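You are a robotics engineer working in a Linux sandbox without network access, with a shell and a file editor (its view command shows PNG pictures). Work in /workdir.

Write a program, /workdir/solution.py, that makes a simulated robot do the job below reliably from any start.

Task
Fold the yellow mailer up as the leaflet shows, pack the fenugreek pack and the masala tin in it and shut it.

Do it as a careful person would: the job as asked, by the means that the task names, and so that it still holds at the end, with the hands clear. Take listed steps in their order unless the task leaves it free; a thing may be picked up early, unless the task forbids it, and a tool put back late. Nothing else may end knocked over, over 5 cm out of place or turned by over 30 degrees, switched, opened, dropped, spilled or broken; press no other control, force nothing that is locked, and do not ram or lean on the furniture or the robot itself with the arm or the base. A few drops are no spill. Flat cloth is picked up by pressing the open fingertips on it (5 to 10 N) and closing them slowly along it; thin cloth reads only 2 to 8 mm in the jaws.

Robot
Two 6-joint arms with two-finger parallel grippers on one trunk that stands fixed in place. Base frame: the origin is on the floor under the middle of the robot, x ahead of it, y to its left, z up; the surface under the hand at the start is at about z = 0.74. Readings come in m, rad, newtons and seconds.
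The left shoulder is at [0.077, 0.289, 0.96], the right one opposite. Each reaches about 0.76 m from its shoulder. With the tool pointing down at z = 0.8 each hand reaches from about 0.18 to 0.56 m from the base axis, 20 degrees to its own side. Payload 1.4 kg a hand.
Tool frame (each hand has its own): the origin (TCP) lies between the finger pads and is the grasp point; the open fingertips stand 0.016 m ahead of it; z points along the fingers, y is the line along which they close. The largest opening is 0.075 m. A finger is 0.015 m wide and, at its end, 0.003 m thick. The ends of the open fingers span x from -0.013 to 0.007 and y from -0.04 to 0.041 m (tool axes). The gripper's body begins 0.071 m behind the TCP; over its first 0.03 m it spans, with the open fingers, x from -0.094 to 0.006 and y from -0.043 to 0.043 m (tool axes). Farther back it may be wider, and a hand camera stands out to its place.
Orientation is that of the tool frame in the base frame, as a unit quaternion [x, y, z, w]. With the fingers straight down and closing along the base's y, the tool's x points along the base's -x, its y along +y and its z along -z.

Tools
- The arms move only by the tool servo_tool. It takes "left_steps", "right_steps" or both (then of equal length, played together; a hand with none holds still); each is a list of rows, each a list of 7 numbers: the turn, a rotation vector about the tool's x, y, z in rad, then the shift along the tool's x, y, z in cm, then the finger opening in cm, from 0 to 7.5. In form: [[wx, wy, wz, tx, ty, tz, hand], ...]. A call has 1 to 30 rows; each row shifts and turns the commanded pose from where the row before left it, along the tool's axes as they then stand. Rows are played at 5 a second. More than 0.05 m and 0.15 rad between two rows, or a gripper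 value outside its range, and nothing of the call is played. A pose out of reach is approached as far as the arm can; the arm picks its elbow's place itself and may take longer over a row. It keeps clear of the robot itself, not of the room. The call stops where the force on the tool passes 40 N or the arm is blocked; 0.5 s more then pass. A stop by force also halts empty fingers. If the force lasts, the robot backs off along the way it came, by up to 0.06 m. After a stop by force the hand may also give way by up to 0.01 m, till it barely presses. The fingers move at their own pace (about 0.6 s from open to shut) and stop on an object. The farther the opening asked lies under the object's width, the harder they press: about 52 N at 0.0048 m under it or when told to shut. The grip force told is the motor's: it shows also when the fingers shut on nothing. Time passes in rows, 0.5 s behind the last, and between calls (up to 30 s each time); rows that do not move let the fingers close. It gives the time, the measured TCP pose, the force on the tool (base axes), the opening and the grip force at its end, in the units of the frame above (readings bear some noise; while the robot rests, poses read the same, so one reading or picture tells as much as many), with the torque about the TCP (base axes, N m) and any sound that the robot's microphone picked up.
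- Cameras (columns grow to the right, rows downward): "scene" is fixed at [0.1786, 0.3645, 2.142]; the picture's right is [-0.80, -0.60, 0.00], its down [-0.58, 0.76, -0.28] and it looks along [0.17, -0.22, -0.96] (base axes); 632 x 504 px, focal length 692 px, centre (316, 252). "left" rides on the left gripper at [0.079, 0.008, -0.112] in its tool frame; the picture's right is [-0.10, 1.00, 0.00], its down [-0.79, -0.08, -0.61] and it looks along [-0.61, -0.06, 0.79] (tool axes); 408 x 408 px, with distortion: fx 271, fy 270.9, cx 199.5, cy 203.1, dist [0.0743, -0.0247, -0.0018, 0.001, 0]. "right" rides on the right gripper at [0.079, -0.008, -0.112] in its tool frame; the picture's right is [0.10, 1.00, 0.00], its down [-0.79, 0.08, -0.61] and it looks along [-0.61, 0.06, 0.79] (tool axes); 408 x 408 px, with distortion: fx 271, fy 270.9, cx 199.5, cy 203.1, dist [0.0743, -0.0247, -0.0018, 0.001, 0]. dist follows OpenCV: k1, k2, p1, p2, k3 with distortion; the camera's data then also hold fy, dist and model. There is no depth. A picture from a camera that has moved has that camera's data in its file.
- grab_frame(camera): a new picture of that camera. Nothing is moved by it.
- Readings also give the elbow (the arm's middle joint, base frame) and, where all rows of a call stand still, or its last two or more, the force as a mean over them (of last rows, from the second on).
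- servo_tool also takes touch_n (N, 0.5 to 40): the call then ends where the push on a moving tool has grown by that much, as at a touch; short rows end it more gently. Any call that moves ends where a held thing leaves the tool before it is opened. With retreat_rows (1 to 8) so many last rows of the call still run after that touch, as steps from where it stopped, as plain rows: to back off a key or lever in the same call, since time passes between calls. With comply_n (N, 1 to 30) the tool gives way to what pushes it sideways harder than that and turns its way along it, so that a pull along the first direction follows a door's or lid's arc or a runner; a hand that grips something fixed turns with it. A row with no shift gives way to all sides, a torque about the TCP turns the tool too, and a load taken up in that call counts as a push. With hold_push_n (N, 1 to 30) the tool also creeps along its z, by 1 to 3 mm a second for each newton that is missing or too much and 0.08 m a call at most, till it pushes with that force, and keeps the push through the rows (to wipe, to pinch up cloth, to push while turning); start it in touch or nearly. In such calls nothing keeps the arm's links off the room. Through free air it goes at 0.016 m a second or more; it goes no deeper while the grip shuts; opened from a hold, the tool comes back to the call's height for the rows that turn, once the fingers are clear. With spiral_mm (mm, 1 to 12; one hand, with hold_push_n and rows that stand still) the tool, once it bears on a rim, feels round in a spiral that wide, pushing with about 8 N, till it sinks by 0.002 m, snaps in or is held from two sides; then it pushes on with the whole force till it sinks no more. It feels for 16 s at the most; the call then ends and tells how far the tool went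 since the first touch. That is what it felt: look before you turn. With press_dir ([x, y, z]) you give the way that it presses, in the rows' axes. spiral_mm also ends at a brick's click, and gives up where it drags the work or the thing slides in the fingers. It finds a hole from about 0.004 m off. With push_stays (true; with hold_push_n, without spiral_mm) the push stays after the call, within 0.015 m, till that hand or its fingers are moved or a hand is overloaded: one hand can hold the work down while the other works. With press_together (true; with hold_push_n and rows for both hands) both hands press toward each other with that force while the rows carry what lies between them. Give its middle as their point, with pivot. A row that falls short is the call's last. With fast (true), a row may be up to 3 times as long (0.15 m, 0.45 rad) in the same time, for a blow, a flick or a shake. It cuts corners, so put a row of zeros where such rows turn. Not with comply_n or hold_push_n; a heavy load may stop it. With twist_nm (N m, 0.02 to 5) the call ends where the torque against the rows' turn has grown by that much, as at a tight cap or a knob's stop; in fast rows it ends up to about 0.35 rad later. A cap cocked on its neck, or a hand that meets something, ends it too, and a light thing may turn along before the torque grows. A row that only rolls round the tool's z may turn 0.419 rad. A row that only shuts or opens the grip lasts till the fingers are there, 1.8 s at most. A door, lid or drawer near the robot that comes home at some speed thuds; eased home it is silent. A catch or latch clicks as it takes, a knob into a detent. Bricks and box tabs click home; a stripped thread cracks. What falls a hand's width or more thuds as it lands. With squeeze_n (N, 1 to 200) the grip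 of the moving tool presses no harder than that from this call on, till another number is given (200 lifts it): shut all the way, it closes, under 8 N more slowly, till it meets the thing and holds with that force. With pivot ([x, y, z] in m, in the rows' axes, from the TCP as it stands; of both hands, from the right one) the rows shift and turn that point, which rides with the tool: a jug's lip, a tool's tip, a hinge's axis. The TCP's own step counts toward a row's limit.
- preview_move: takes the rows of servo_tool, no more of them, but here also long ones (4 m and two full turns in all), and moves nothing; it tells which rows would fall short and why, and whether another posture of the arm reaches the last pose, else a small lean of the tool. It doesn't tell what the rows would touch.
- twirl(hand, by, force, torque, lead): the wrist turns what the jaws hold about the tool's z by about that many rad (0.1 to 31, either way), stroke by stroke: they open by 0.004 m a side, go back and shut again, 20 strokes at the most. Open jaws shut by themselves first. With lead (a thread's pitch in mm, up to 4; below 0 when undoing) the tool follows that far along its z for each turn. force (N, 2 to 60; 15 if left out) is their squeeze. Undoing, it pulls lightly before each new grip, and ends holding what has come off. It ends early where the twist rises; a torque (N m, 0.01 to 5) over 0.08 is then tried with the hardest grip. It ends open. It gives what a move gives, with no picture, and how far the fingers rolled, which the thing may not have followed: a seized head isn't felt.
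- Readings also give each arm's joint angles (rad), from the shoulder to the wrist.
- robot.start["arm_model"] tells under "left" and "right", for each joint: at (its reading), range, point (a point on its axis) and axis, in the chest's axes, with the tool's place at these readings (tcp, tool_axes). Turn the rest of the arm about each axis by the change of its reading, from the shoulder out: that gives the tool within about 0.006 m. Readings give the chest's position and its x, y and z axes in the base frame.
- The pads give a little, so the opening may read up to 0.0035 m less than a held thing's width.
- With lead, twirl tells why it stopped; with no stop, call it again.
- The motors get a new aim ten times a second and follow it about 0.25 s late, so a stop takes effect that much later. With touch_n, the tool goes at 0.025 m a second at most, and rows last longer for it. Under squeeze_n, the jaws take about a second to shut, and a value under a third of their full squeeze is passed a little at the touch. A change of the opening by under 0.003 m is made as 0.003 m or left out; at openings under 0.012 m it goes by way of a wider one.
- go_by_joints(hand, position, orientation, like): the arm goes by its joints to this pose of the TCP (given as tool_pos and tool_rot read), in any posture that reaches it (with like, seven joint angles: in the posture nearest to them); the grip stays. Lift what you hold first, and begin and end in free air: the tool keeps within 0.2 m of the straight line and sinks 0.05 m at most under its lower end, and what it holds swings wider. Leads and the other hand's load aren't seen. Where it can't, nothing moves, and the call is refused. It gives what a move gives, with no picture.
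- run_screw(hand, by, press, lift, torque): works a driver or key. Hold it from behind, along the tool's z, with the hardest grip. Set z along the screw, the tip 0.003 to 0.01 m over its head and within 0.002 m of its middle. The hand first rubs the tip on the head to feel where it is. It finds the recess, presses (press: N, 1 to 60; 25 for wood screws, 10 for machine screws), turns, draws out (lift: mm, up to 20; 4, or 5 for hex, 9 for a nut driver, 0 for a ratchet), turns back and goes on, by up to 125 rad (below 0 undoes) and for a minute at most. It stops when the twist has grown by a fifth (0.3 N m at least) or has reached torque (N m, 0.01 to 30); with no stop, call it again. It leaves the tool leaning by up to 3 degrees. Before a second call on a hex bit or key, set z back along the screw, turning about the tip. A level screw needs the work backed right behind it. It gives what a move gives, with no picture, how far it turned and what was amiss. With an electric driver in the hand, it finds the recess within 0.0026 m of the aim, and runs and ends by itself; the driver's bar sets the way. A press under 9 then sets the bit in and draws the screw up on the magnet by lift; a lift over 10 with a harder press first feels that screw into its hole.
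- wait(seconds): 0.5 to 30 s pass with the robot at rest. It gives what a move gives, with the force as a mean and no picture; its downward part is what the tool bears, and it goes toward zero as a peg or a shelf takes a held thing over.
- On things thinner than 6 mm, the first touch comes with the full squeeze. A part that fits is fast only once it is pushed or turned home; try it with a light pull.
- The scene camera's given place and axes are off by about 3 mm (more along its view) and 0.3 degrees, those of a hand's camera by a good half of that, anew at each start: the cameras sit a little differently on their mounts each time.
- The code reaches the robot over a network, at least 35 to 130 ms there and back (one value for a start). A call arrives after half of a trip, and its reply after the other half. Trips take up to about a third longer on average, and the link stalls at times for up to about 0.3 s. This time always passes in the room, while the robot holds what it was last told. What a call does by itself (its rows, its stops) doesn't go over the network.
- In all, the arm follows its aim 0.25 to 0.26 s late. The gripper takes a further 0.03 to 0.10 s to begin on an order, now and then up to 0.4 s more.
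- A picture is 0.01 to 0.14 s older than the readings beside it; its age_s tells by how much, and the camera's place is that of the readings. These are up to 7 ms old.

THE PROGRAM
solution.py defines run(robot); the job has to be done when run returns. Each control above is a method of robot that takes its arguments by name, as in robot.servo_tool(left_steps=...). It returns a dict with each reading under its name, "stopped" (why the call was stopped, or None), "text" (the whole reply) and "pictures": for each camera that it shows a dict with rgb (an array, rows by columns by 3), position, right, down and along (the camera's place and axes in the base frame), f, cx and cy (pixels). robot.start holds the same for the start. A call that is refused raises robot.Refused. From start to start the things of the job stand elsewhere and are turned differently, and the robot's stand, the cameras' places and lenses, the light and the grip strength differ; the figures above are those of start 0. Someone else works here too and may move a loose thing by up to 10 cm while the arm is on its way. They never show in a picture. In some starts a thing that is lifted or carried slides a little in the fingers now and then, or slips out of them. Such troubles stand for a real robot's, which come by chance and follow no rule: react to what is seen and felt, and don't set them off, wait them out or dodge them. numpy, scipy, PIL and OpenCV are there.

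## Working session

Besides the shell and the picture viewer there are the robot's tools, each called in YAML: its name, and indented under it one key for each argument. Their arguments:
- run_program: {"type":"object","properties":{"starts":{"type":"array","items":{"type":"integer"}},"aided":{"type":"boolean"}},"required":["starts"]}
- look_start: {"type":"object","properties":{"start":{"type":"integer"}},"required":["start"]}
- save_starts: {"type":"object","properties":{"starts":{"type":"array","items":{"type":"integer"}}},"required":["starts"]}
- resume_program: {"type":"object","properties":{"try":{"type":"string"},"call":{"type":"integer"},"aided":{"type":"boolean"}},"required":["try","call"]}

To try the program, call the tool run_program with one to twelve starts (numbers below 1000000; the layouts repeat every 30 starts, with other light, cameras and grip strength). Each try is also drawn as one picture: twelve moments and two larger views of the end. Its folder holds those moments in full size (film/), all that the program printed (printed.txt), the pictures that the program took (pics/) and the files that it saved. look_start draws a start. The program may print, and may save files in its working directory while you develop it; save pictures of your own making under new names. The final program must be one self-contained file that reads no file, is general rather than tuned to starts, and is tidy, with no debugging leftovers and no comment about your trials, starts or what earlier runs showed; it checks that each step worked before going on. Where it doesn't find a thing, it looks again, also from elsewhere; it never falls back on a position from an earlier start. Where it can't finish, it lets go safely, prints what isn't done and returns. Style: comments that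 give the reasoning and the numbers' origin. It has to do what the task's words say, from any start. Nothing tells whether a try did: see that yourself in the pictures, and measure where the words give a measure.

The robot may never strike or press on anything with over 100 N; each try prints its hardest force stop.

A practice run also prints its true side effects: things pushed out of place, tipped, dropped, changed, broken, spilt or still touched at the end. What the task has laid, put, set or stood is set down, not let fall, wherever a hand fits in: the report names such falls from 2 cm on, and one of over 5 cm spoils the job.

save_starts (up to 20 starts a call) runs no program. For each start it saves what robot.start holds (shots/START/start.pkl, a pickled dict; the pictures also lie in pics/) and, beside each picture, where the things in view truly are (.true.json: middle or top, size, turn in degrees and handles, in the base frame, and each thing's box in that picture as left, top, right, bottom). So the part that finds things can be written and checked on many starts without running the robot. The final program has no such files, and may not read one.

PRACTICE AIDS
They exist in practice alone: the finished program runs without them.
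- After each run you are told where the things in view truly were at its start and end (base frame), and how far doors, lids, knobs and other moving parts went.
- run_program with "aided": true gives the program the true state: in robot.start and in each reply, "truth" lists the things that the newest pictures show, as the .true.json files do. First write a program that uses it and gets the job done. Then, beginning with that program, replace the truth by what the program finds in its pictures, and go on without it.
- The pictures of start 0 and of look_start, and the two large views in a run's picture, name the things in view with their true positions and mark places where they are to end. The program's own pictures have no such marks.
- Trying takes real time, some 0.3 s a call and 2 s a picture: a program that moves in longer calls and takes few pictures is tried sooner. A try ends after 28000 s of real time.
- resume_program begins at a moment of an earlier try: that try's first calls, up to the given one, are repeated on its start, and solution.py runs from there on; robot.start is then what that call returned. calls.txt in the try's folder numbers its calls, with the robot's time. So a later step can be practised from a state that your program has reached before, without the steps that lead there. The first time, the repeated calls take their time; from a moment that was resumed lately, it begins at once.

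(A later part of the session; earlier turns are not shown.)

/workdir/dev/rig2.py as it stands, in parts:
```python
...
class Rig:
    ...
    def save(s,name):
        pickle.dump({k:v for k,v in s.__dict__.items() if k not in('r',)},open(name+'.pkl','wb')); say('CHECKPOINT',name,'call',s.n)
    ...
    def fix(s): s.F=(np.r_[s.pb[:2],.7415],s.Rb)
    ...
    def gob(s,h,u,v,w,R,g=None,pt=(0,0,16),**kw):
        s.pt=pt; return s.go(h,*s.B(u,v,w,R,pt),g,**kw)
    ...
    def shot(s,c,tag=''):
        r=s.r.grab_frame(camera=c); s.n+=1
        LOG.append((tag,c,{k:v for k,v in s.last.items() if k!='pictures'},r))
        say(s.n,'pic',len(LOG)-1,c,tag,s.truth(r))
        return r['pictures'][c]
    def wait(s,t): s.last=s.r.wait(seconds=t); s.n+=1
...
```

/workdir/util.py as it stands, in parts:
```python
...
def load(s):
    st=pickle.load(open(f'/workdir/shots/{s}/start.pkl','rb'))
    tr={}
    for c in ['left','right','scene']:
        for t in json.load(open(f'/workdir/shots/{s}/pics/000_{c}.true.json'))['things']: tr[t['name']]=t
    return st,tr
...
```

View /workdir/v/a.png

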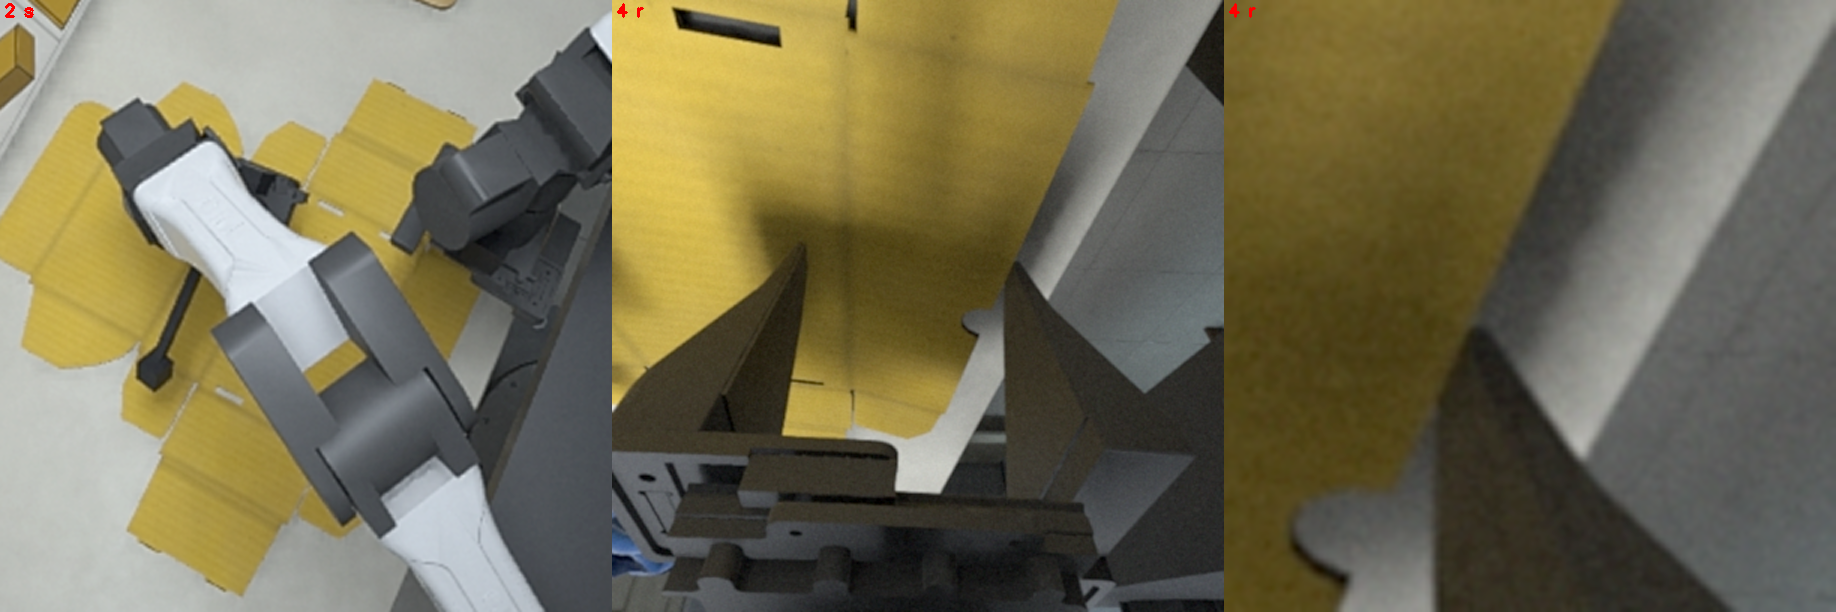

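```bash
cd /workdir/dev; cat > e2.py <<'E'
def main(robot):
    g=Rig(robot,'/workdir/runs/008_start19/a.pkl'); g.fix()
    op=7.5; RR=Rx(.06)@DOWN; pt=(0,-op*5,16)
    g.gob(R,240,0,12,RR,op,pt)
    g.gob(R,240,0,-2,RR,None,pt,step=.005)
    g.gob(R,220,0,-2,RR,None,pt,step=.005,free=False)
    g.gob(R,220,0,25,RR,None,pt,step=.004,free=False)
    g.gob(R,220,0,0,RR,None,pt,step=.004,free=False)
    g.gob(R,244,0,3,RR,None,pt,step=.005,free=False)
    g.gob(R,240,0,-2,RR,None,pt,step=.005)
    g.gob(R,218,0,-2,RR,None,pt,step=.005,free=False)
    g.gob(R,218,0,20,RR,None,pt,step=.004,free=False)
    g.save('b')
    for t in (.4,.7,.9):
        RR=Rx(t)@DOWN
        g.gob(R,218,0,20,RR,None,pt,step=.003,free=False); g.shot(R)
    for u,w in ((200,25),(180,30),(160,40),(140,45),(120,45),(105,45)):
        g.gob(R,u,0,w,RR,None,pt,step=.005,free=False)
    g.shot(R);g.shot('scene')
    g.save('c')
    g.gob(R,250,0,35,RR,None,pt); g.shot(R)
    g.wait(10); g.shot(R)
    g.save('d')
E
cat rig2.py e2.py > ../solution.py
```

```text
(no output)
```

resume_program:
  try: "runs/008_start19"
  call: 7
  aided: true

```text
start 19: the program ran to its end; ended at 57 s after 27 calls; force stops 0; side effects: spice mailer is still touched; picture: runs/012_start19/film.png
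truly, at the start (base frame, m): yellow mailer middle [0.354, 0.083, 0.741], turned -92.0 degrees; fenugreek pack middle [0.507, -0.314, 0.758], turned -88.0 degrees; yellow mailer inside top [0.358, 0.083, 0.743], turned -92.0 degrees; masala tin middle [0.413, -0.318, 0.758], turned -88.0 degrees; yellow mailer front wall middle [0.261, 0.086, 0.741], turned to 0.0 degrees (shut 90.0, open 0.0); yellow mailer right front ear middle [0.258, -0.042, 0.741], turned to -0.0 degrees (shut 90.0, open 0.0); yellow mailer right outer wall middle [0.35, -0.052, 0.741], turned to 0.0 degrees (shut 90.0, open 0.0); yellow mailer left front ear middle [0.266, 0.213, 0.741], turned to -0.0 degrees (shut 90.0, open 0.0); yellow mailer right inner wall middle [0.348, -0.121, 0.741], turned to 0.0 degrees (shut 90.0, open 0.0); yellow mailer right wall top middle [0.349, -0.087, 0.741], turned to 0.0 degrees (shut 90.0, open 0.0); yellow mailer left outer wall middle [0.358, 0.218, 0.741], turned to 0.0 degrees (shut 90.0, open 0.0); yellow mailer back wall middle [0.447, 0.08, 0.741], turned to -0.0 degrees (shut 90.0, open 0.0); bamboo board middle [0.46, -0.316, 0.744], turned -88.0 degrees; yellow mailer right back ear middle [0.442, -0.047, 0.741], turned to 0.0 degrees (shut 90.0, open 0.0); yellow mailer left wall top middle [0.359, 0.253, 0.741], turned to 0.0 degrees (shut 90.0, open 0.0); yellow mailer left back ear middle [0.45, 0.208, 0.741], turned to 0.0 degrees (shut 90.0, open 0.0)
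truly, at the end (base frame, m): yellow mailer middle [0.354, 0.082, 0.741], turned -92.0 degrees; fenugreek pack middle [0.507, -0.314, 0.758], turned -88.0 degrees; yellow mailer inside top [0.358, 0.082, 0.743], turned -92.0 degrees; yellow mailer left outer wall middle [0.358, 0.217, 0.742], turned to 0.0 degrees (shut 90.0, open 0.0); yellow mailer right inner wall middle [0.348, -0.122, 0.743], turned to 1.1 degrees (shut 90.0, open 0.0); yellow mailer left wall top middle [0.359, 0.252, 0.742], turned to -0.0 degrees (shut 90.0, open 0.0); yellow mailer right wall top middle [0.349, -0.088, 0.742], turned to 0.9 degrees (shut 90.0, open 0.0); yellow mailer left back ear middle [0.45, 0.207, 0.742], turned to 0.0 degrees (shut 90.0, open 0.0); yellow mailer left front ear middle [0.266, 0.212, 0.742], turned to 0.0 degrees (shut 90.0, open 0.0); yellow mailer front wall middle [0.261, 0.085, 0.742], turned to 0.0 degrees (shut 90.0, open 0.0); yellow mailer back wall middle [0.447, 0.079, 0.741], turned to 0.0 degrees (shut 90.0, open 0.0); yellow mailer left inner wall middle [0.36, 0.286, 0.742], turned to -0.0 degrees (shut 90.0, open 0.0); yellow mailer right outer wall middle [0.35, -0.053, 0.742], turned to 0.0 degrees (shut 90.0, open 0.0); yellow mailer right back ear middle [0.442, -0.048, 0.742], turned to 0.0 degrees (shut 90.0, open 0.0); yellow mailer right front ear middle [0.258, -0.042, 0.742], turned to 0.0 degrees (shut 90.0, open 0.0); yellow mailer left lid wing middle [0.543, 0.192, 0.741], turned to 0.0 degrees (shut 90.0, open 0.0)
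truly, parts that move: yellow mailer front wall turns from 90 (shut) to 0 (open) degrees: 0 at the start, 0 to 0 on the way, 0 at the end; yellow mailer right front ear turns from 90 (shut) to 0 (open) degrees: -0 at the start, -0 to -0 on the way, 0 at the end; yellow mailer right outer wall turns from 90 (shut) to 0 (open) degrees: 0 at the start, 0 to 5.5 on the way, 0 at the end; yellow mailer left front ear turns from 90 (shut) to 0 (open) degrees: -0 at the start, -0 to -0 on the way, 0 at the end; yellow mailer right inner wall turns from 90 (shut) to 0 (open) degrees: 0 at the start, 0 to 2.9 on the way, 1.1 at the end; yellow mailer right wall top turns from 90 (shut) to 0 (open) degrees: 0 at the start, 0 to 3.3 on the way, 0.9 at the end; yellow mailer left outer wall turns from 90 (shut) to 0 (open) degrees: 0 at the start, 0 to 0 on the way, 0 at the end; yellow mailer back wall turns from 90 (shut) to 0 (open) degrees: -0 at the start, -0 to -0 on the way, 0 at the end
```

```bash
cd /workdir; cat $(ls -d runs/* | tail -1)/out.txt
```

```text
8 r tip 241 -4 11.6 e 1 -4 -1 F -0 -0 0 w75 | 354 83 741 -92 
9 r tip 241 -4 0.4 e 1 -4 2 F -0 -0 6 w75 | 354 83 741 -92 
10 r tip 232 -5 1.3 e 11 -4 2 F 6 -3 2 w75 | 354 83 741 -92 
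11 r tip 231 -5 21.4 e 10 -4 -5 F 2 0 -3 w75 | 354 83 741 -92 RIW=2.9 ROW=6 RWT=3
12 r tip 232 -5 2.5 e 11 -5 1 F 4 1 4 w75 | 354 83 741 -92 RIW=0.7 RWT=0.6
13 r tip 242 -3 1.3 e -2 -3 -1 F -3 3 -2 w75 | 354 83 741 -92 
14 r tip 241 -4 0.8 e 1 -4 3 F 2 -4 3 w75 | 354 83 741 -92 
15 r tip 232 -3 2.3 e 13 -3 3 F 6 -3 4 w75 | 354 83 741 -92 RIW=0.5 RWT=0.7
16 r tip 231 -3 16.4 e 12 -2 -5 F 2 -0 -2 w75 | 354 83 741 -92 RIW=1.9 ROW=4 RWT=2.2
CHECKPOINT b call 16
17 r tip 231 -3 15.3 e 11 -2 -6 F 0 4 -1 w75 | 354 83 741 -92 RIW=2.3 ROW=4 RWT=2.6
18 pic 0 right  RIW=2.3 ROW=4 RWT=2.6
19 r tip 221 0 19.4 e 2 0 -1 F -1 0 2 w75 | 354 83 741 -92 RIW=1.1 RWT=0.9
20 pic 1 right  RIW=1.1 RWT=0.9
21 r tip 220 -1 18.7 e 2 -1 -1 F -1 -0 2 w75 | 354 83 741 -92 RIW=1.1 RWT=0.9
22 pic 2 right  RIW=1.1 RWT=0.9
23 r tip 201 -4 22.1 e 0 -3 -3 F -0 3 -2 w75 | 354 83 741 -92 RIW=1.1 RWT=0.9
24 r tip 180 -3 29.2 e -0 -2 -1 F 1 1 -1 w75 | 354 83 741 -92 RIW=1.1 RWT=0.9
25 r tip 160 -4 37.7 e -0 -3 -2 F 0 -1 -1 w75 | 354 83 741 -92 RIW=1.1 RWT=0.9
26 r tip 141 -4 42.8 e 1 -3 -2 F 1 -1 -2 w75 | 354 83 741 -92 RIW=1.1 RWT=0.9
27 r tip 120 -1 45.2 e 1 -1 0 F 2 -3 1 w75 | 354 82 741 -92 RIW=1.1 RWT=0.9
28 r tip 104 -2 46.1 e -0 -1 1 F 3 -3 1 w75 | 354 82 741 -92 RIW=1.1 RWT=0.9
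29 pic 3 right  RIW=1.1 RWT=0.9
30 pic 4 scene  RIW=1.1 RWT=0.9
CHECKPOINT c call 30
31 r tip 251 -1 33.1 e 2 -0 -2 F -0 -4 1 w75 | 354 82 741 -92 RIW=1.1 RWT=0.9
32 pic 5 right  RIW=1.1 RWT=0.9
34 pic 6 right  RIW=1.1 RWT=0.9
CHECKPOINT d call 34
```

```bash
cd /workdir; ls; ls runs; cat dev/rig2.py; cat dev/kin0.py; cat dev/e2.py
```

```text
dev
pics
runs
shots
solution.py
start0
util.py
v
003_start19
004_start19
005_start19
006_start3
006_start8
007_start3
008_start19
009_start19
010_start19
011_start19
012_start19
import time,pickle,os,sys
sys.path.insert(0,'/workdir/dev')
from vis0 import *
np.set_printoptions(precision=3,suppress=True,linewidth=170)
LOG=[];MOV=[]
_out=open('out.txt','w')
def say(*a): print(*a,file=_out,flush=True)
def short(n): return ''.join(w[0] for w in n.replace('yellow mailer','').split()).upper() or 'B'
BAND=np.array([7,21,16,12,15,14])/1000
L,R='left','right'
class Rig:
    def __init__(s,robot,state=None):
        s.r=robot; s.last=robot.start; s.n=0; s.pt=(0,0,16)
        if state:
            s.__dict__.update(pickle.load(open(state,'rb'))); return
        s.c={}; s.grip={}; s.K={}; s.off={}; s.ang={}; s.qd={}
        for h in ('left','right'):
            s.grip[h]=7.5; s.K[h]=Kin(robot.start['arm_model'][h],np.array([0,0,.96])); s.c[h]=s.qm(h); s.qd[h]=s.qm(h); s.off[h]=(np.zeros(3),np.eye(3))
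        s.truth(robot.start)
    def save(s,name):
        pickle.dump({k:v for k,v in s.__dict__.items() if k not in('r',)},open(name+'.pkl','wb')); say('CHECKPOINT',name,'call',s.n)
    def truth(s,r):
        tr={t['name']:t for t in r.get('truth',[])}
        for k,t in tr.items():
            if 'now' in t: s.ang[short(k)]=t['now']
        if 'yellow mailer' in tr:
            t=tr['yellow mailer']; s.pb=np.array(t['centre'])+[0,0,.0005]; s.Rb=Rz(np.radians(t['yaw'])); s.tilt=t.get('tilt')
            if not hasattr(s,'F'): s.fix()
        s.tr=tr
        return ' '.join(f"{short(k)}={t['now']:.{0 if abs(t['now'])>3 else 1}f}" for k,t in sorted(tr.items()) if 'now' in t and abs(t['now'])>.3)
    def where(s): return '%.0f %.0f %.0f %.0f'%(*(s.pb*1000),np.degrees(np.arctan2(s.Rb[1,0],s.Rb[0,0])))+(' t%s'%s.tilt if s.tilt else '')
    def fix(s): s.F=(np.r_[s.pb[:2],.7415],s.Rb)
    def qm(s,h): return np.array(s.last[h+'_joint angles'])[J6]
    def read(s,h): return np.array(s.last[h+'_tool_pos']),Rot.from_quat(s.last[h+'_tool_rot']).as_matrix()
    def pose(s,h):
        p,R=s.read(h); return p+s.off[h][0],s.off[h][1]@R
    def tip(s,h):
        p,R=s.pose(h); return s.Rb.T@(p+R@np.array(s.pt)/1000-s.pb)*1000
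    def rows(s,h,way,step,free,comp=1.,rot=.09):
        K=s.K[h]; q=s.qm(h) if free else s.qd[h]; ff=s.c[h]-q; p0,R0=K.fk(q); pc,Rc=K.fk(s.c[h]); out=[]
        for p,R,g in way:
            p=np.array(p)-s.off[h][0]; R=s.off[h][1].T@R
            w=logR(R0.T@R); d=p-p0; n=int(max(1,np.ceil(np.linalg.norm(d)/step),np.ceil(np.linalg.norm(w)/rot)))
            for i in range(n):
                R0=R0@rv(w/n); p0=p0+d/n
                qn,e=K.ik(p0,R0,q)
                ff=np.clip(ff+8*(qn-q),-BAND*comp,BAND*comp); q=qn; c=q+ff
                if e>1e-3 or (c<K.rng[:,0]).any() or (c>K.rng[:,1]).any(): raise Exception(f'reach {h} {p0} {q} {e}')
                pn,Rn=K.fk(c); ww=logR(Rc.T@Rn); dd=pn-pc; m=int(max(1,np.ceil(np.linalg.norm(dd)/.049),np.ceil(np.linalg.norm(ww)/.148)))
                for j in range(m):
                    out.append([float(x) for x in list(ww/m)+list(Rc.T@dd/m*100)+[g]]); Rc=Rc@rv(ww/m)
                pc=pn
        s.c[h]=c; s.grip[h]=g; s.qd[h]=q
        return out
    def path(s,h,way,step=.035,free=True,comp=1.,quiet=False,hold=2,**kw):
        q0=s.c[h]; qm0=s.qm(h); rows=s.rows(h,way,step,free,comp); rows+=[[0]*6+[s.grip[h]]]*hold
        for i in range(0,len(rows),30):
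            s.last=s.r.servo_tool(**{h+'_steps':rows[i:i+30]},**kw); s.n+=1
            extra=[l for l in s.last['text'].split('\n') if not l.startswith(('t:','left_','right_','left joints','right joints','chest','stops so'))]
            if extra or s.last['stopped']: say('!!',extra)
            if 'now the measured' in s.last['text']: s.c[h]=s.qm(h); s.qd[h]=s.qm(h); break
            if 'out of reach' in s.last['text']: s.c[h]=s.qm(h)+(s.c[h]-s.qd[h]); s.qd[h]=s.qm(h); break
        MOV.append((h,free,q0,s.c[h],s.qd[h],qm0,s.qm(h),s.last[h+'_ft_force']))
        pm,Rm=s.read(h); p,R=s.K[h].fk(s.qd[h])
        a=s.truth(s.last); f=lambda v:' '.join('%.0f'%x for x in v)
        if not quiet: say(s.n,h[0],'tip %.0f %.0f %.1f'%tuple(s.tip(h)),'e',f(s.Rb.T@(pm-p)*1000),'F',f(s.Rb.T@s.last[h+'_ft_force']),'w%.0f'%(1000*s.last[h+'_gripper_width']),'|',s.where(),a)
        return s.last
    def go(s,h,p,R,g=None,fine=0,**kw):
        r=s.path(h,[(p,R,s.grip[h] if g is None else g)],**kw)
        for i in range(fine):
            e=s.K[h].ik(np.array(p)-s.off[h][0],s.off[h][1].T@R,s.qm(h))[0]
            if np.linalg.norm(s.pose(h)[0]-p)<.0015: break
            r=s.path(h,[(p,R,s.grip[h])],**kw)
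        return r
    def B(s,u,v,w,R=DOWN,pt=(0,0,16)):
        pb,Rb=s.F; R=Rb@Rz(np.pi/2)@R
        return pb+Rb@np.array([u,v,w])/1000-R@np.array(pt)/1000,R
    def gob(s,h,u,v,w,R,g=None,pt=(0,0,16),**kw):
        s.pt=pt; return s.go(h,*s.B(u,v,w,R,pt),g,**kw)
    def pathb(s,h,way,pt=(0,0,16),**kw):
        s.pt=pt; return s.path(h,[(*s.B(*w[:4],pt),w[4] if len(w)>4 else s.grip[h]) for w in way],**kw)
    def shot(s,c,tag=''):
        r=s.r.grab_frame(camera=c); s.n+=1
        LOG.append((tag,c,{k:v for k,v in s.last.items() if k!='pictures'},r))
        say(s.n,'pic',len(LOG)-1,c,tag,s.truth(r))
        return r['pictures'][c]
    def wait(s,t): s.last=s.r.wait(seconds=t); s.n+=1
    def cal(s,h):
        cam=s.shot(h,'cal'); Rc,pc,res,*_=fit_flat(cam,s.Rb,s.pb); R0,p0=campose(cam); pm,_=s.read(h)
        s.off[h]=(Rc@R0.T@(pm-p0)+pc-pm,Rc@R0.T); say('cal',h,s.off[h][0]*1000,np.median(abs(res)))
def run(robot):
    try: main(robot)
    finally: pickle.dump((robot.start,LOG,MOV),open('log.pkl','wb'))
import numpy as np
from scipy.spatial.transform import Rotation as Rot
def rv(v):
    v=np.asarray(v,float); a=np.linalg.norm(v)
    if a<1e-12: return np.eye(3)
    k=v/a; K=np.array([[0,-k[2],k[1]],[k[2],0,-k[0]],[-k[1],k[0],0]])
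    return np.eye(3)+np.sin(a)*K+(1-np.cos(a))*K@K
def logR(R): return Rot.from_matrix(R).as_rotvec()
def Rz(a): return rv([0,0,a])
def Ry(a): return rv([0,a,0])
def Rx(a): return rv([a,0,0])
DOWN=np.diag([-1.,1.,-1.])
J6=[0,1,3,4,5,6]
class Kin:
    def __init__(s,m,chest):
        s.at=np.array(m['at'])[J6]; s.rng=np.array(m['range'])[J6]
        s.pt=np.array(m['point'])[J6]+chest; ax=np.array(m['axis'])[J6]; s.ax=ax/np.linalg.norm(ax,axis=1)[:,None]
        s.tcp=np.array(m['tcp'])+chest; s.R=Rot.from_matrix(np.array(m['tool_axes']).T).as_matrix()
    def fk(s,q,full=False):
        R=np.eye(3); t=np.zeros(3); P=[];A=[]
        for i in range(6):
            P.append(R@s.pt[i]+t); A.append(R@s.ax[i])
            Ri=rv(s.ax[i]*(q[i]-s.at[i])); t=t+R@(s.pt[i]-Ri@s.pt[i]); R=R@Ri
        p=R@s.tcp+t
        if full: return p,R@s.R,np.array(P),np.array(A)
        return p,R@s.R
    def jac(s,q):
        p,R,P,A=s.fk(q,True)
        return p,R,np.vstack([np.cross(A,p-P).T,A.T])
    def ik(s,p,R,q0,clip=False):
        q=np.array(q0,float)
        for i in range(40):
            pc,Rc,J=s.jac(q); e=np.r_[p-pc,logR(R@Rc.T)]
            if np.abs(e).max()<1e-5: break
            d=np.linalg.solve(J.T@J+1e-4*np.eye(6),J.T@e); d*=min(1,0.4/np.abs(d).max()); q+=d
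        return q,np.abs(e).max()
def main(robot):
    g=Rig(robot,'/workdir/runs/008_start19/a.pkl'); g.fix()
    op=7.5; RR=Rx(.06)@DOWN; pt=(0,-op*5,16)
    g.gob(R,240,0,12,RR,op,pt)
    g.gob(R,240,0,-2,RR,None,pt,step=.005)
    g.gob(R,220,0,-2,RR,None,pt,step=.005,free=False)
    g.gob(R,220,0,25,RR,None,pt,step=.004,free=False)
    g.gob(R,220,0,0,RR,None,pt,step=.004,free=False)
    g.gob(R,244,0,3,RR,None,pt,step=.005,free=False)
    g.gob(R,240,0,-2,RR,None,pt,step=.005)
    g.gob(R,218,0,-2,RR,None,pt,step=.005,free=False)
    g.gob(R,218,0,20,RR,None,pt,step=.004,free=False)
    g.save('b')
    for t in (.4,.7,.9):
        RR=Rx(t)@DOWN
        g.gob(R,218,0,20,RR,None,pt,step=.003,free=False); g.shot(R)
    for u,w in ((200,25),(180,30),(160,40),(140,45),(120,45),(105,45)):
        g.gob(R,u,0,w,RR,None,pt,step=.005,free=False)
    g.shot(R);g.shot('scene')
    g.save('c')
    g.gob(R,250,0,35,RR,None,pt); g.shot(R)
    g.wait(10); g.shot(R)
    g.save('d')
```

```bash
cd /workdir; cat dev/vis0.py; cat dev/show.py; cat util.py; ls shots/19 shots/19/pics; python3 -c "
import json;d=json.load(open('shots/19/pics/000_scene.true.json'));print(json.dumps(d)[:6000])"
```

```text
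import numpy as np, cv2
from kin0 import *
from scipy.optimize import least_squares
half=[(0,-114.5),(7,-117.5),(10,-124.5),(100,-124.5),(100,-122),(133,-119),(157,-106),(157,-70),(153,-66),(103,-66),(103,-61.5),(166.5,-61.5),(166.5,-58.5),(235,-56),(235,56),(166.5,58.5),(166.5,61.5),(103,61.5),(103,66),(153,66),(157,70),(157,106),(133,119),(100,122),(100,125),(92,125),(110,135),(130,156),(146,180),(146,217),(92,236),(92,243),(87,243),(87,280),(81,294),(67,300),(0,300)]
OUT=np.array(half+[(-u,v) for u,v in half[-2:0:-1]])/1000
SL=[np.array([(su*94,sv*18),(su*100,sv*18),(su*100,sv*45),(su*94,sv*45)][::(-1 if su*sv>0 else 1)])/1000 for su in (1,-1) for sv in (1,-1)]
def samples(polys,d=0.004):
    P=[];N=[];I=[]
    for k,poly in enumerate(polys):
        for i in range(len(poly)):
            a,b=poly[i],poly[(i+1)%len(poly)]; L=np.linalg.norm(b-a)
            if L<0.006: continue
            n=max(1,int(L/d)); t=(b-a)/L
            for f in (np.arange(n)+.5)/n: P.append(a+(b-a)*f); N.append([t[1],-t[0]]); I.append((k,i))
    return np.array(P),np.array(N),np.array(I)
def proj(cam,Rc,pc,P):
    d=(P-pc)@Rc; z=np.maximum(d[...,2],1e-3); x=d[...,0]/z;y=d[...,1]/z
    if cam.get('dist') is not None:
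        k1,k2,p1,p2,k3=cam['dist']; r2=np.minimum(x*x+y*y,1.6)
        g=1+k1*r2+k2*r2*r2+k3*r2**3
        x,y=x*g+2*p1*x*y+p2*(r2+2*x*x), y*g+p1*(r2+2*y*y)+2*p2*x*y
    return np.stack([cam['f']*x+cam['cx'],cam.get('fy',cam['f'])*y+cam['cy']],-1)
def campose(cam): return Rot.from_matrix(np.array([cam['right'],cam['down'],cam['along']]).T).as_matrix(),np.array(cam['position'])
def fit_flat(cam,Rb,pb,ranges=(40,30,20,12,8,5,4,3,3)):
    Rc,pc=campose(cam); rgb=cv2.GaussianBlur(cam['rgb'].astype(np.float32),(0,0),0.7)
    Y=(np.minimum(rgb[...,0],rgb[...,1]*1.15)-rgb[...,2]); V=rgb.max(2)
    dark=cv2.dilate(cv2.morphologyEx((V<75).astype(np.uint8),cv2.MORPH_OPEN,np.ones((7,7),np.uint8)),np.ones((7,7),np.uint8)).astype(np.float32)
    P,N,I=samples([OUT]+SL); P3=np.c_[P,np.full(len(P),.0015)]@Rb.T+pb; N3=np.c_[N,np.zeros(len(P))]@Rb.T
    H,W=Y.shape
    for r in ranges:
        q=proj(cam,Rc,pc,P3); t=proj(cam,Rc,pc,P3+np.cross([0,0,1],N3)*1e-3)-q; t/=np.linalg.norm(t,axis=1)[:,None]+1e-9
        n=np.c_[t[:,1],-t[:,0]]; o=proj(cam,Rc,pc,P3+N3*1e-3)-q; sc=(n*o).sum(1); n*=np.sign(sc)[:,None]
        s=np.arange(-r-1,r+1.1,.5); S=(q[:,None]+n[:,None]*s[None,:,None]).astype(np.float32)
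        pr=cv2.remap(Y,S[...,0],S[...,1],cv2.INTER_LINEAR,borderMode=cv2.BORDER_REPLICATE); dk=cv2.remap(dark,S[...,0],S[...,1],cv2.INTER_NEAREST,borderValue=1)
        g=(pr[:,:-4]-pr[:,4:])*(dk[:,2:-2]<.5); sm=s[2:-2]
        k=np.argmax(g*np.exp(-.5*(sm/r/1.2)**2),1); k=np.clip(k,1,len(sm)-2); ii=np.arange(len(k))
        a,b,c=g[ii,k-1],g[ii,k],g[ii,k+1]; off=sm[k]+.5*np.clip(.5*(a-c)/(a-2*b+c-1e-6),-1,1)
        ok=(b>18)&(q[:,0]>2)&(q[:,0]<W-3)&(q[:,1]>2)&(q[:,1]<H-3)&(dk[:,len(s)//2]<.5)
        tg=q+n*off[:,None]
        f=lambda x:((proj(cam,rv(x[:3])@Rc,pc+x[3:],P3[ok])-tg[ok])*n[ok]).sum(1)
        x=least_squares(lambda x:np.r_[f(x),x[:3]*r*4,x[3:]*r*30],np.zeros(6),loss='cauchy',f_scale=max(.7,r/5)).x
        Rc=rv(x[:3])@Rc; pc=pc+x[3:]
    res=f(x)
    return Rc,pc,res,I[ok],-res/np.abs(sc[ok]),tg[ok]
import sys,pickle,glob,cv2,numpy as np
# usage: show.py run idx... [-c x0,y0,x1,y1] [-s scale] [-n cols]
a=sys.argv[1:]; crop=None; sc=1; nc=4
for f in ('-c','-s','-n'):
    if f in a:
        i=a.index(f); v=a[i+1]; del a[i:i+2]
        if f=='-c': crop=list(map(int,v.split(',')))
        if f=='-s': sc=float(v)
        if f=='-n': nc=int(v)
d=sorted(glob.glob('/workdir/runs/*'))[-1] if a[0]=='-' else glob.glob(f'/workdir/runs/{int(a[0]):03d}_*')[0]
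LOG=pickle.load(open(d+'/log.pkl','rb'))[1]
ims=[]
for i in (map(int,a[1:]) if len(a)>1 else range(len(LOG))):
    tag,c,rd,r=LOG[i][:4]; im=r['pictures'][c]['rgb'][...,::-1]
    if c=='scene':
        sys.path.insert(0,'/workdir'); from util import project
        tr={t['name']:t for t in r.get('truth',[])}
        p=tr['yellow mailer']['centre'] if 'yellow mailer' in tr else [.38,.1,.74]
        q=project(r['pictures'][c],np.array(p)+[0,0,.03]); f=r['pictures'][c]['f']/np.linalg.norm(np.array(p)-r['pictures'][c]['position'])
        k=408/(f*.56); im=cv2.warpAffine(im,np.array([[k,0,204-k*q[0]],[0,k,204-k*q[1]]]),(408,408),flags=cv2.INTER_CUBIC)
    if crop: im=im[crop[1]:crop[3],crop[0]:crop[2]]
    im=cv2.resize(im,None,fx=sc,fy=sc,interpolation=cv2.INTER_CUBIC); im=(255*(im/255.)**.8).astype(np.uint8)
    cv2.putText(im,f'{i} {c[0]} {tag}',(4,16),0,.55,(0,0,255),2); ims.append(im)
while len(ims)%nc and len(ims)>nc: ims.append(ims[0]*0)
cv2.imwrite('/workdir/v/a.png',np.vstack([np.hstack(ims[k:k+nc]) for k in range(0,len(ims),nc)]))
import json,pickle,cv2,numpy as np
def load(s):
    st=pickle.load(open(f'/workdir/shots/{s}/start.pkl','rb'))
    tr={}
    for c in ['left','right','scene']:
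        for t in json.load(open(f'/workdir/shots/{s}/pics/000_{c}.true.json'))['things']: tr[t['name']]=t
    return st,tr
def project(cam,P):
    P=np.asarray(P,float); d=P-np.array(cam['position'])
    x=d@np.array(cam['right']); y=d@np.array(cam['down']); z=d@np.array(cam['along'])
    x=x/z;y=y/z
    if cam.get('dist') is not None:
        k1,k2,p1,p2,k3=cam['dist']; r2=x*x+y*y
        g=1+k1*r2+k2*r2*r2+k3*r2**3
        x,y=x*g+2*p1*x*y+p2*(r2+2*x*x), y*g+p1*(r2+2*y*y)+2*p2*x*y
    return np.stack([cam['f']*x+cam['cx'],cam.get('fy',cam['f'])*y+cam['cy']],-1)
def boxframe(tr):
    a=np.array(tr['yellow mailer left inner wall']['pivot'])-np.array(tr['yellow mailer right inner wall']['pivot']) if 'yellow mailer left inner wall' in tr and 'yellow mailer right inner wall' in tr else None
    yaw=np.radians(tr['yellow mailer']['yaw']) if a is None else np.arctan2(-a[1],-a[0])
    c=np.array(tr['yellow mailer']['centre'])
    return c,yaw
def rectify(cam,c,yaw,z,xr=(-.27,.27),yr=(-.16,.34),res=0.0005,rgb=None):
    u=np.arange(xr[0],xr[1],res); v=np.arange(yr[1],yr[0],-res)
    U,V=np.meshgrid(u,v)
    P=np.stack([c[0]+U*np.cos(yaw)-V*np.sin(yaw),c[1]+U*np.sin(yaw)+V*np.cos(yaw),U*0+z],-1)
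    q=project(cam,P).astype(np.float32)
    return cv2.remap(cam['rgb'] if rgb is None else rgb,q[...,0],q[...,1],cv2.INTER_CUBIC)
shots/19:
pics
start.pkl

shots/19/pics:
000_left.json
000_left.png
000_left.true.json
000_right.json
000_right.png
000_right.true.json
000_scene.json
000_scene.png
000_scene.true.json
{"time_s": 0.0, "things": [{"name": "yellow mailer", "centre": [0.354, 0.083, 0.741], "size": [0.206, 0.123, 0.003], "yaw": -92.0, "tilt": 0, "foot_top_z": [0.74, 0.743], "box": [266, 274, 347, 390]}, {"name": "fenugreek pack", "centre": [0.507, -0.314, 0.758], "size": [0.11, 0.054, 0.018], "yaw": -88.0, "tilt": 0, "foot_top_z": [0.749, 0.767], "box": [313, 126, 352, 174]}, {"name": "yellow mailer inside", "top": [0.358, 0.083, 0.743], "size": [0.162, 0.096], "yaw": -92.0}, {"name": "masala tin", "centre": [0.413, -0.318, 0.758], "size": [0.085, 0.052, 0.018], "yaw": -88.0, "tilt": 0, "foot_top_z": [0.749, 0.767], "box": [353, 144, 385, 183]}, {"name": "yellow mailer front wall", "centre": [0.261, 0.086, 0.741], "moves": "turns", "axis": [0.03, 1.0, 0.0], "pivot": [0.293, 0.085, 0.741], "now": 0.0, "shut_open": [90.0, 0.0], "box": [321, 332, 380, 404]}, {"name": "yellow mailer right front ear", "centre": [0.258, -0.042, 0.741], "handles": [[0.262, -0.064, 0.741]], "moves": "turns", "axis": [-1.0, 0.03, 0.0], "pivot": [0.257, -0.014, 0.741], "now": -0.0, "shut_open": [90.0, 0.0]}, {"name": "yellow mailer right outer wall", "centre": [0.35, -0.052, 0.741], "moves": "turns", "axis": [-1.0, 0.03, 0.0], "pivot": [0.351, -0.02, 0.741], "now": 0.0, "shut_open": [90.0, 0.0], "box": [314, 250, 332, 277]}, {"name": "yellow mailer left front ear", "centre": [0.266, 0.213, 0.741], "handles": [[0.271, 0.235, 0.741]], "moves": "turns", "axis": [1.0, -0.03, 0.0], "pivot": [0.263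, 0.186, 0.741], "now": -0.0, "shut_open": [90.0, 0.0], "box": [310, 390, 349, 427]}, {"name": "yellow mailer right inner wall", "centre": [0.348, -0.121, 0.741], "handles": [[0.347, -0.144, 0.741]], "moves": "turns", "axis": [-1.0, 0.03, 0.0], "pivot": [0.349, -0.09, 0.741], "now": 0.0, "shut_open": [90.0, 0.0]}, {"name": "yellow mailer right wall top", "centre": [0.349, -0.087, 0.741], "moves": "turns", "axis": [-1.0, 0.03, 0.0], "pivot": [0.349, -0.083, 0.741], "now": 0.0, "shut_open": [90.0, 0.0]}, {"name": "yellow mailer left outer wall", "centre": [0.358, 0.218, 0.741], "moves": "turns", "axis": [1.0, -0.03, 0.0], "pivot": [0.357, 0.186, 0.741], "now": 0.0, "shut_open": [90.0, 0.0], "box": [250, 361, 321, 421]}, {"name": "yellow mailer back wall", "centre": [0.447, 0.08, 0.741], "moves": "turns", "axis": [-0.03, -1.0, 0.0], "pivot": [0.415, 0.081, 0.741], "now": -0.0, "shut_open": [90.0, 0.0], "box": [240, 263, 313, 359]}, {"name": "bamboo board", "centre": [0.46, -0.316, 0.744], "size": [0.14, 0.19, 0.009], "yaw": -88.0, "tilt": 0, "foot_top_z": [0.74, 0.749], "box": [304, 124, 393, 197]}, {"name": "yellow mailer right back ear", "centre": [0.442, -0.047, 0.741], "handles": [[0.437, -0.069, 0.741]], "moves": "turns", "axis": [-1.0, 0.03, 0.0], "pivot": [0.445, -0.02, 0.741], "now": 0.0, "shut_open": [90.0, 0.0], "box": [289, 245, 323, 275]}, {"name": "yellow mailer left wall top", "centre": [0.359, 0.253, 0.741], "moves": "turns", "axis": [1.0, -0.03, 0.0], "pivot": [0.359, 0.249, 0.741], "now": 0.0, "shut_open": [90.0, 0.0], "box": [250, 391, 304, 423]}, {"name": "yellow mailer left back ear", "centre": [0.45, 0.208, 0.741], "handles": [[0.446, 0.23, 0.741]], "moves": "turns", "axis": [1.0, -0.03, 0.0], "pivot": [0.451, 0.18, 0.741], "now": 0.0, "shut_open": [90.0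, 0.0], "box": [233, 345, 266, 383]}]}
```

View /workdir/start0/pics/000_scene.png

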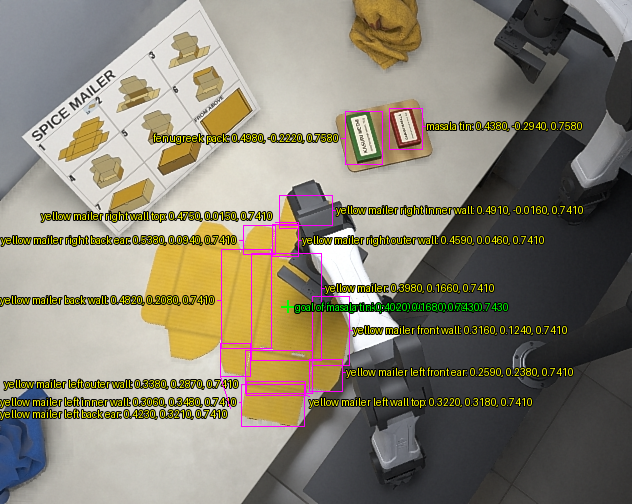

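```bash
cd /workdir; cat runs/012_start19/out.txt; ls runs/012_start19 runs/012_start19/film; ls v
```

```text
8 r tip 241 -4 11.6 e 1 -4 -1 F -0 -0 0 w75 | 354 83 741 -92 
9 r tip 241 -4 0.4 e 1 -4 2 F -0 -0 6 w75 | 354 83 741 -92 
10 r tip 232 -5 1.3 e 11 -4 2 F 6 -3 2 w75 | 354 83 741 -92 
11 r tip 231 -5 21.4 e 10 -4 -5 F 2 0 -3 w75 | 354 83 741 -92 RIW=2.9 ROW=6 RWT=3
12 r tip 232 -5 2.5 e 11 -5 1 F 4 1 4 w75 | 354 83 741 -92 RIW=0.7 RWT=0.6
13 r tip 242 -3 1.3 e -2 -3 -1 F -3 3 -2 w75 | 354 83 741 -92 
14 r tip 241 -4 0.8 e 1 -4 3 F 2 -4 3 w75 | 354 83 741 -92 
15 r tip 232 -3 2.3 e 13 -3 3 F 6 -3 4 w75 | 354 83 741 -92 RIW=0.5 RWT=0.7
16 r tip 231 -3 16.4 e 12 -2 -5 F 2 -0 -2 w75 | 354 83 741 -92 RIW=1.9 ROW=4 RWT=2.2
CHECKPOINT b call 16
17 r tip 231 -3 15.3 e 11 -2 -6 F 0 4 -1 w75 | 354 83 741 -92 RIW=2.3 ROW=4 RWT=2.6
18 pic 0 right  RIW=2.3 ROW=4 RWT=2.6
19 r tip 221 0 19.4 e 2 0 -1 F -1 0 2 w75 | 354 83 741 -92 RIW=1.1 RWT=0.9
20 pic 1 right  RIW=1.1 RWT=0.9
21 r tip 220 -1 18.7 e 2 -1 -1 F -1 -0 2 w75 | 354 83 741 -92 RIW=1.1 RWT=0.9
22 pic 2 right  RIW=1.1 RWT=0.9
23 r tip 201 -4 22.1 e 0 -3 -3 F -0 3 -2 w75 | 354 83 741 -92 RIW=1.1 RWT=0.9
24 r tip 180 -3 29.2 e -0 -2 -1 F 1 1 -1 w75 | 354 83 741 -92 RIW=1.1 RWT=0.9
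25 r tip 160 -4 37.7 e -0 -3 -2 F 0 -1 -1 w75 | 354 83 741 -92 RIW=1.1 RWT=0.9
26 r tip 141 -4 42.8 e 1 -3 -2 F 1 -1 -2 w75 | 354 83 741 -92 RIW=1.1 RWT=0.9
27 r tip 120 -1 45.2 e 1 -1 0 F 2 -3 1 w75 | 354 82 741 -92 RIW=1.1 RWT=0.9
28 r tip 104 -2 46.1 e -0 -1 1 F 3 -3 1 w75 | 354 82 741 -92 RIW=1.1 RWT=0.9
29 pic 3 right  RIW=1.1 RWT=0.9
30 pic 4 scene  RIW=1.1 RWT=0.9
CHECKPOINT c call 30
31 r tip 251 -1 33.1 e 2 -0 -2 F -0 -4 1 w75 | 354 82 741 -92 RIW=1.1 RWT=0.9
32 pic 5 right  RIW=1.1 RWT=0.9
34 pic 6 right  RIW=1.1 RWT=0.9
CHECKPOINT d call 34
runs/012_start19:
b.pkl
c.pkl
calls.txt
d.pkl
film
film.png
log.pkl
out.txt
pics
printed.txt
solution.py

runs/012_start19/film:
00_9s.png
01_15s.png
02_22s.png
03_22s.png
04_27s.png
05_33s.png
06_39s.png
07_44s.png
08_44s.png
09_44s.png
10_57s.png
11_57s.png
a.png
all.png
b.png
box.png
leaf.png
m0.png
m12.png
m18.png
m24.png
m6.png
r6.png
```

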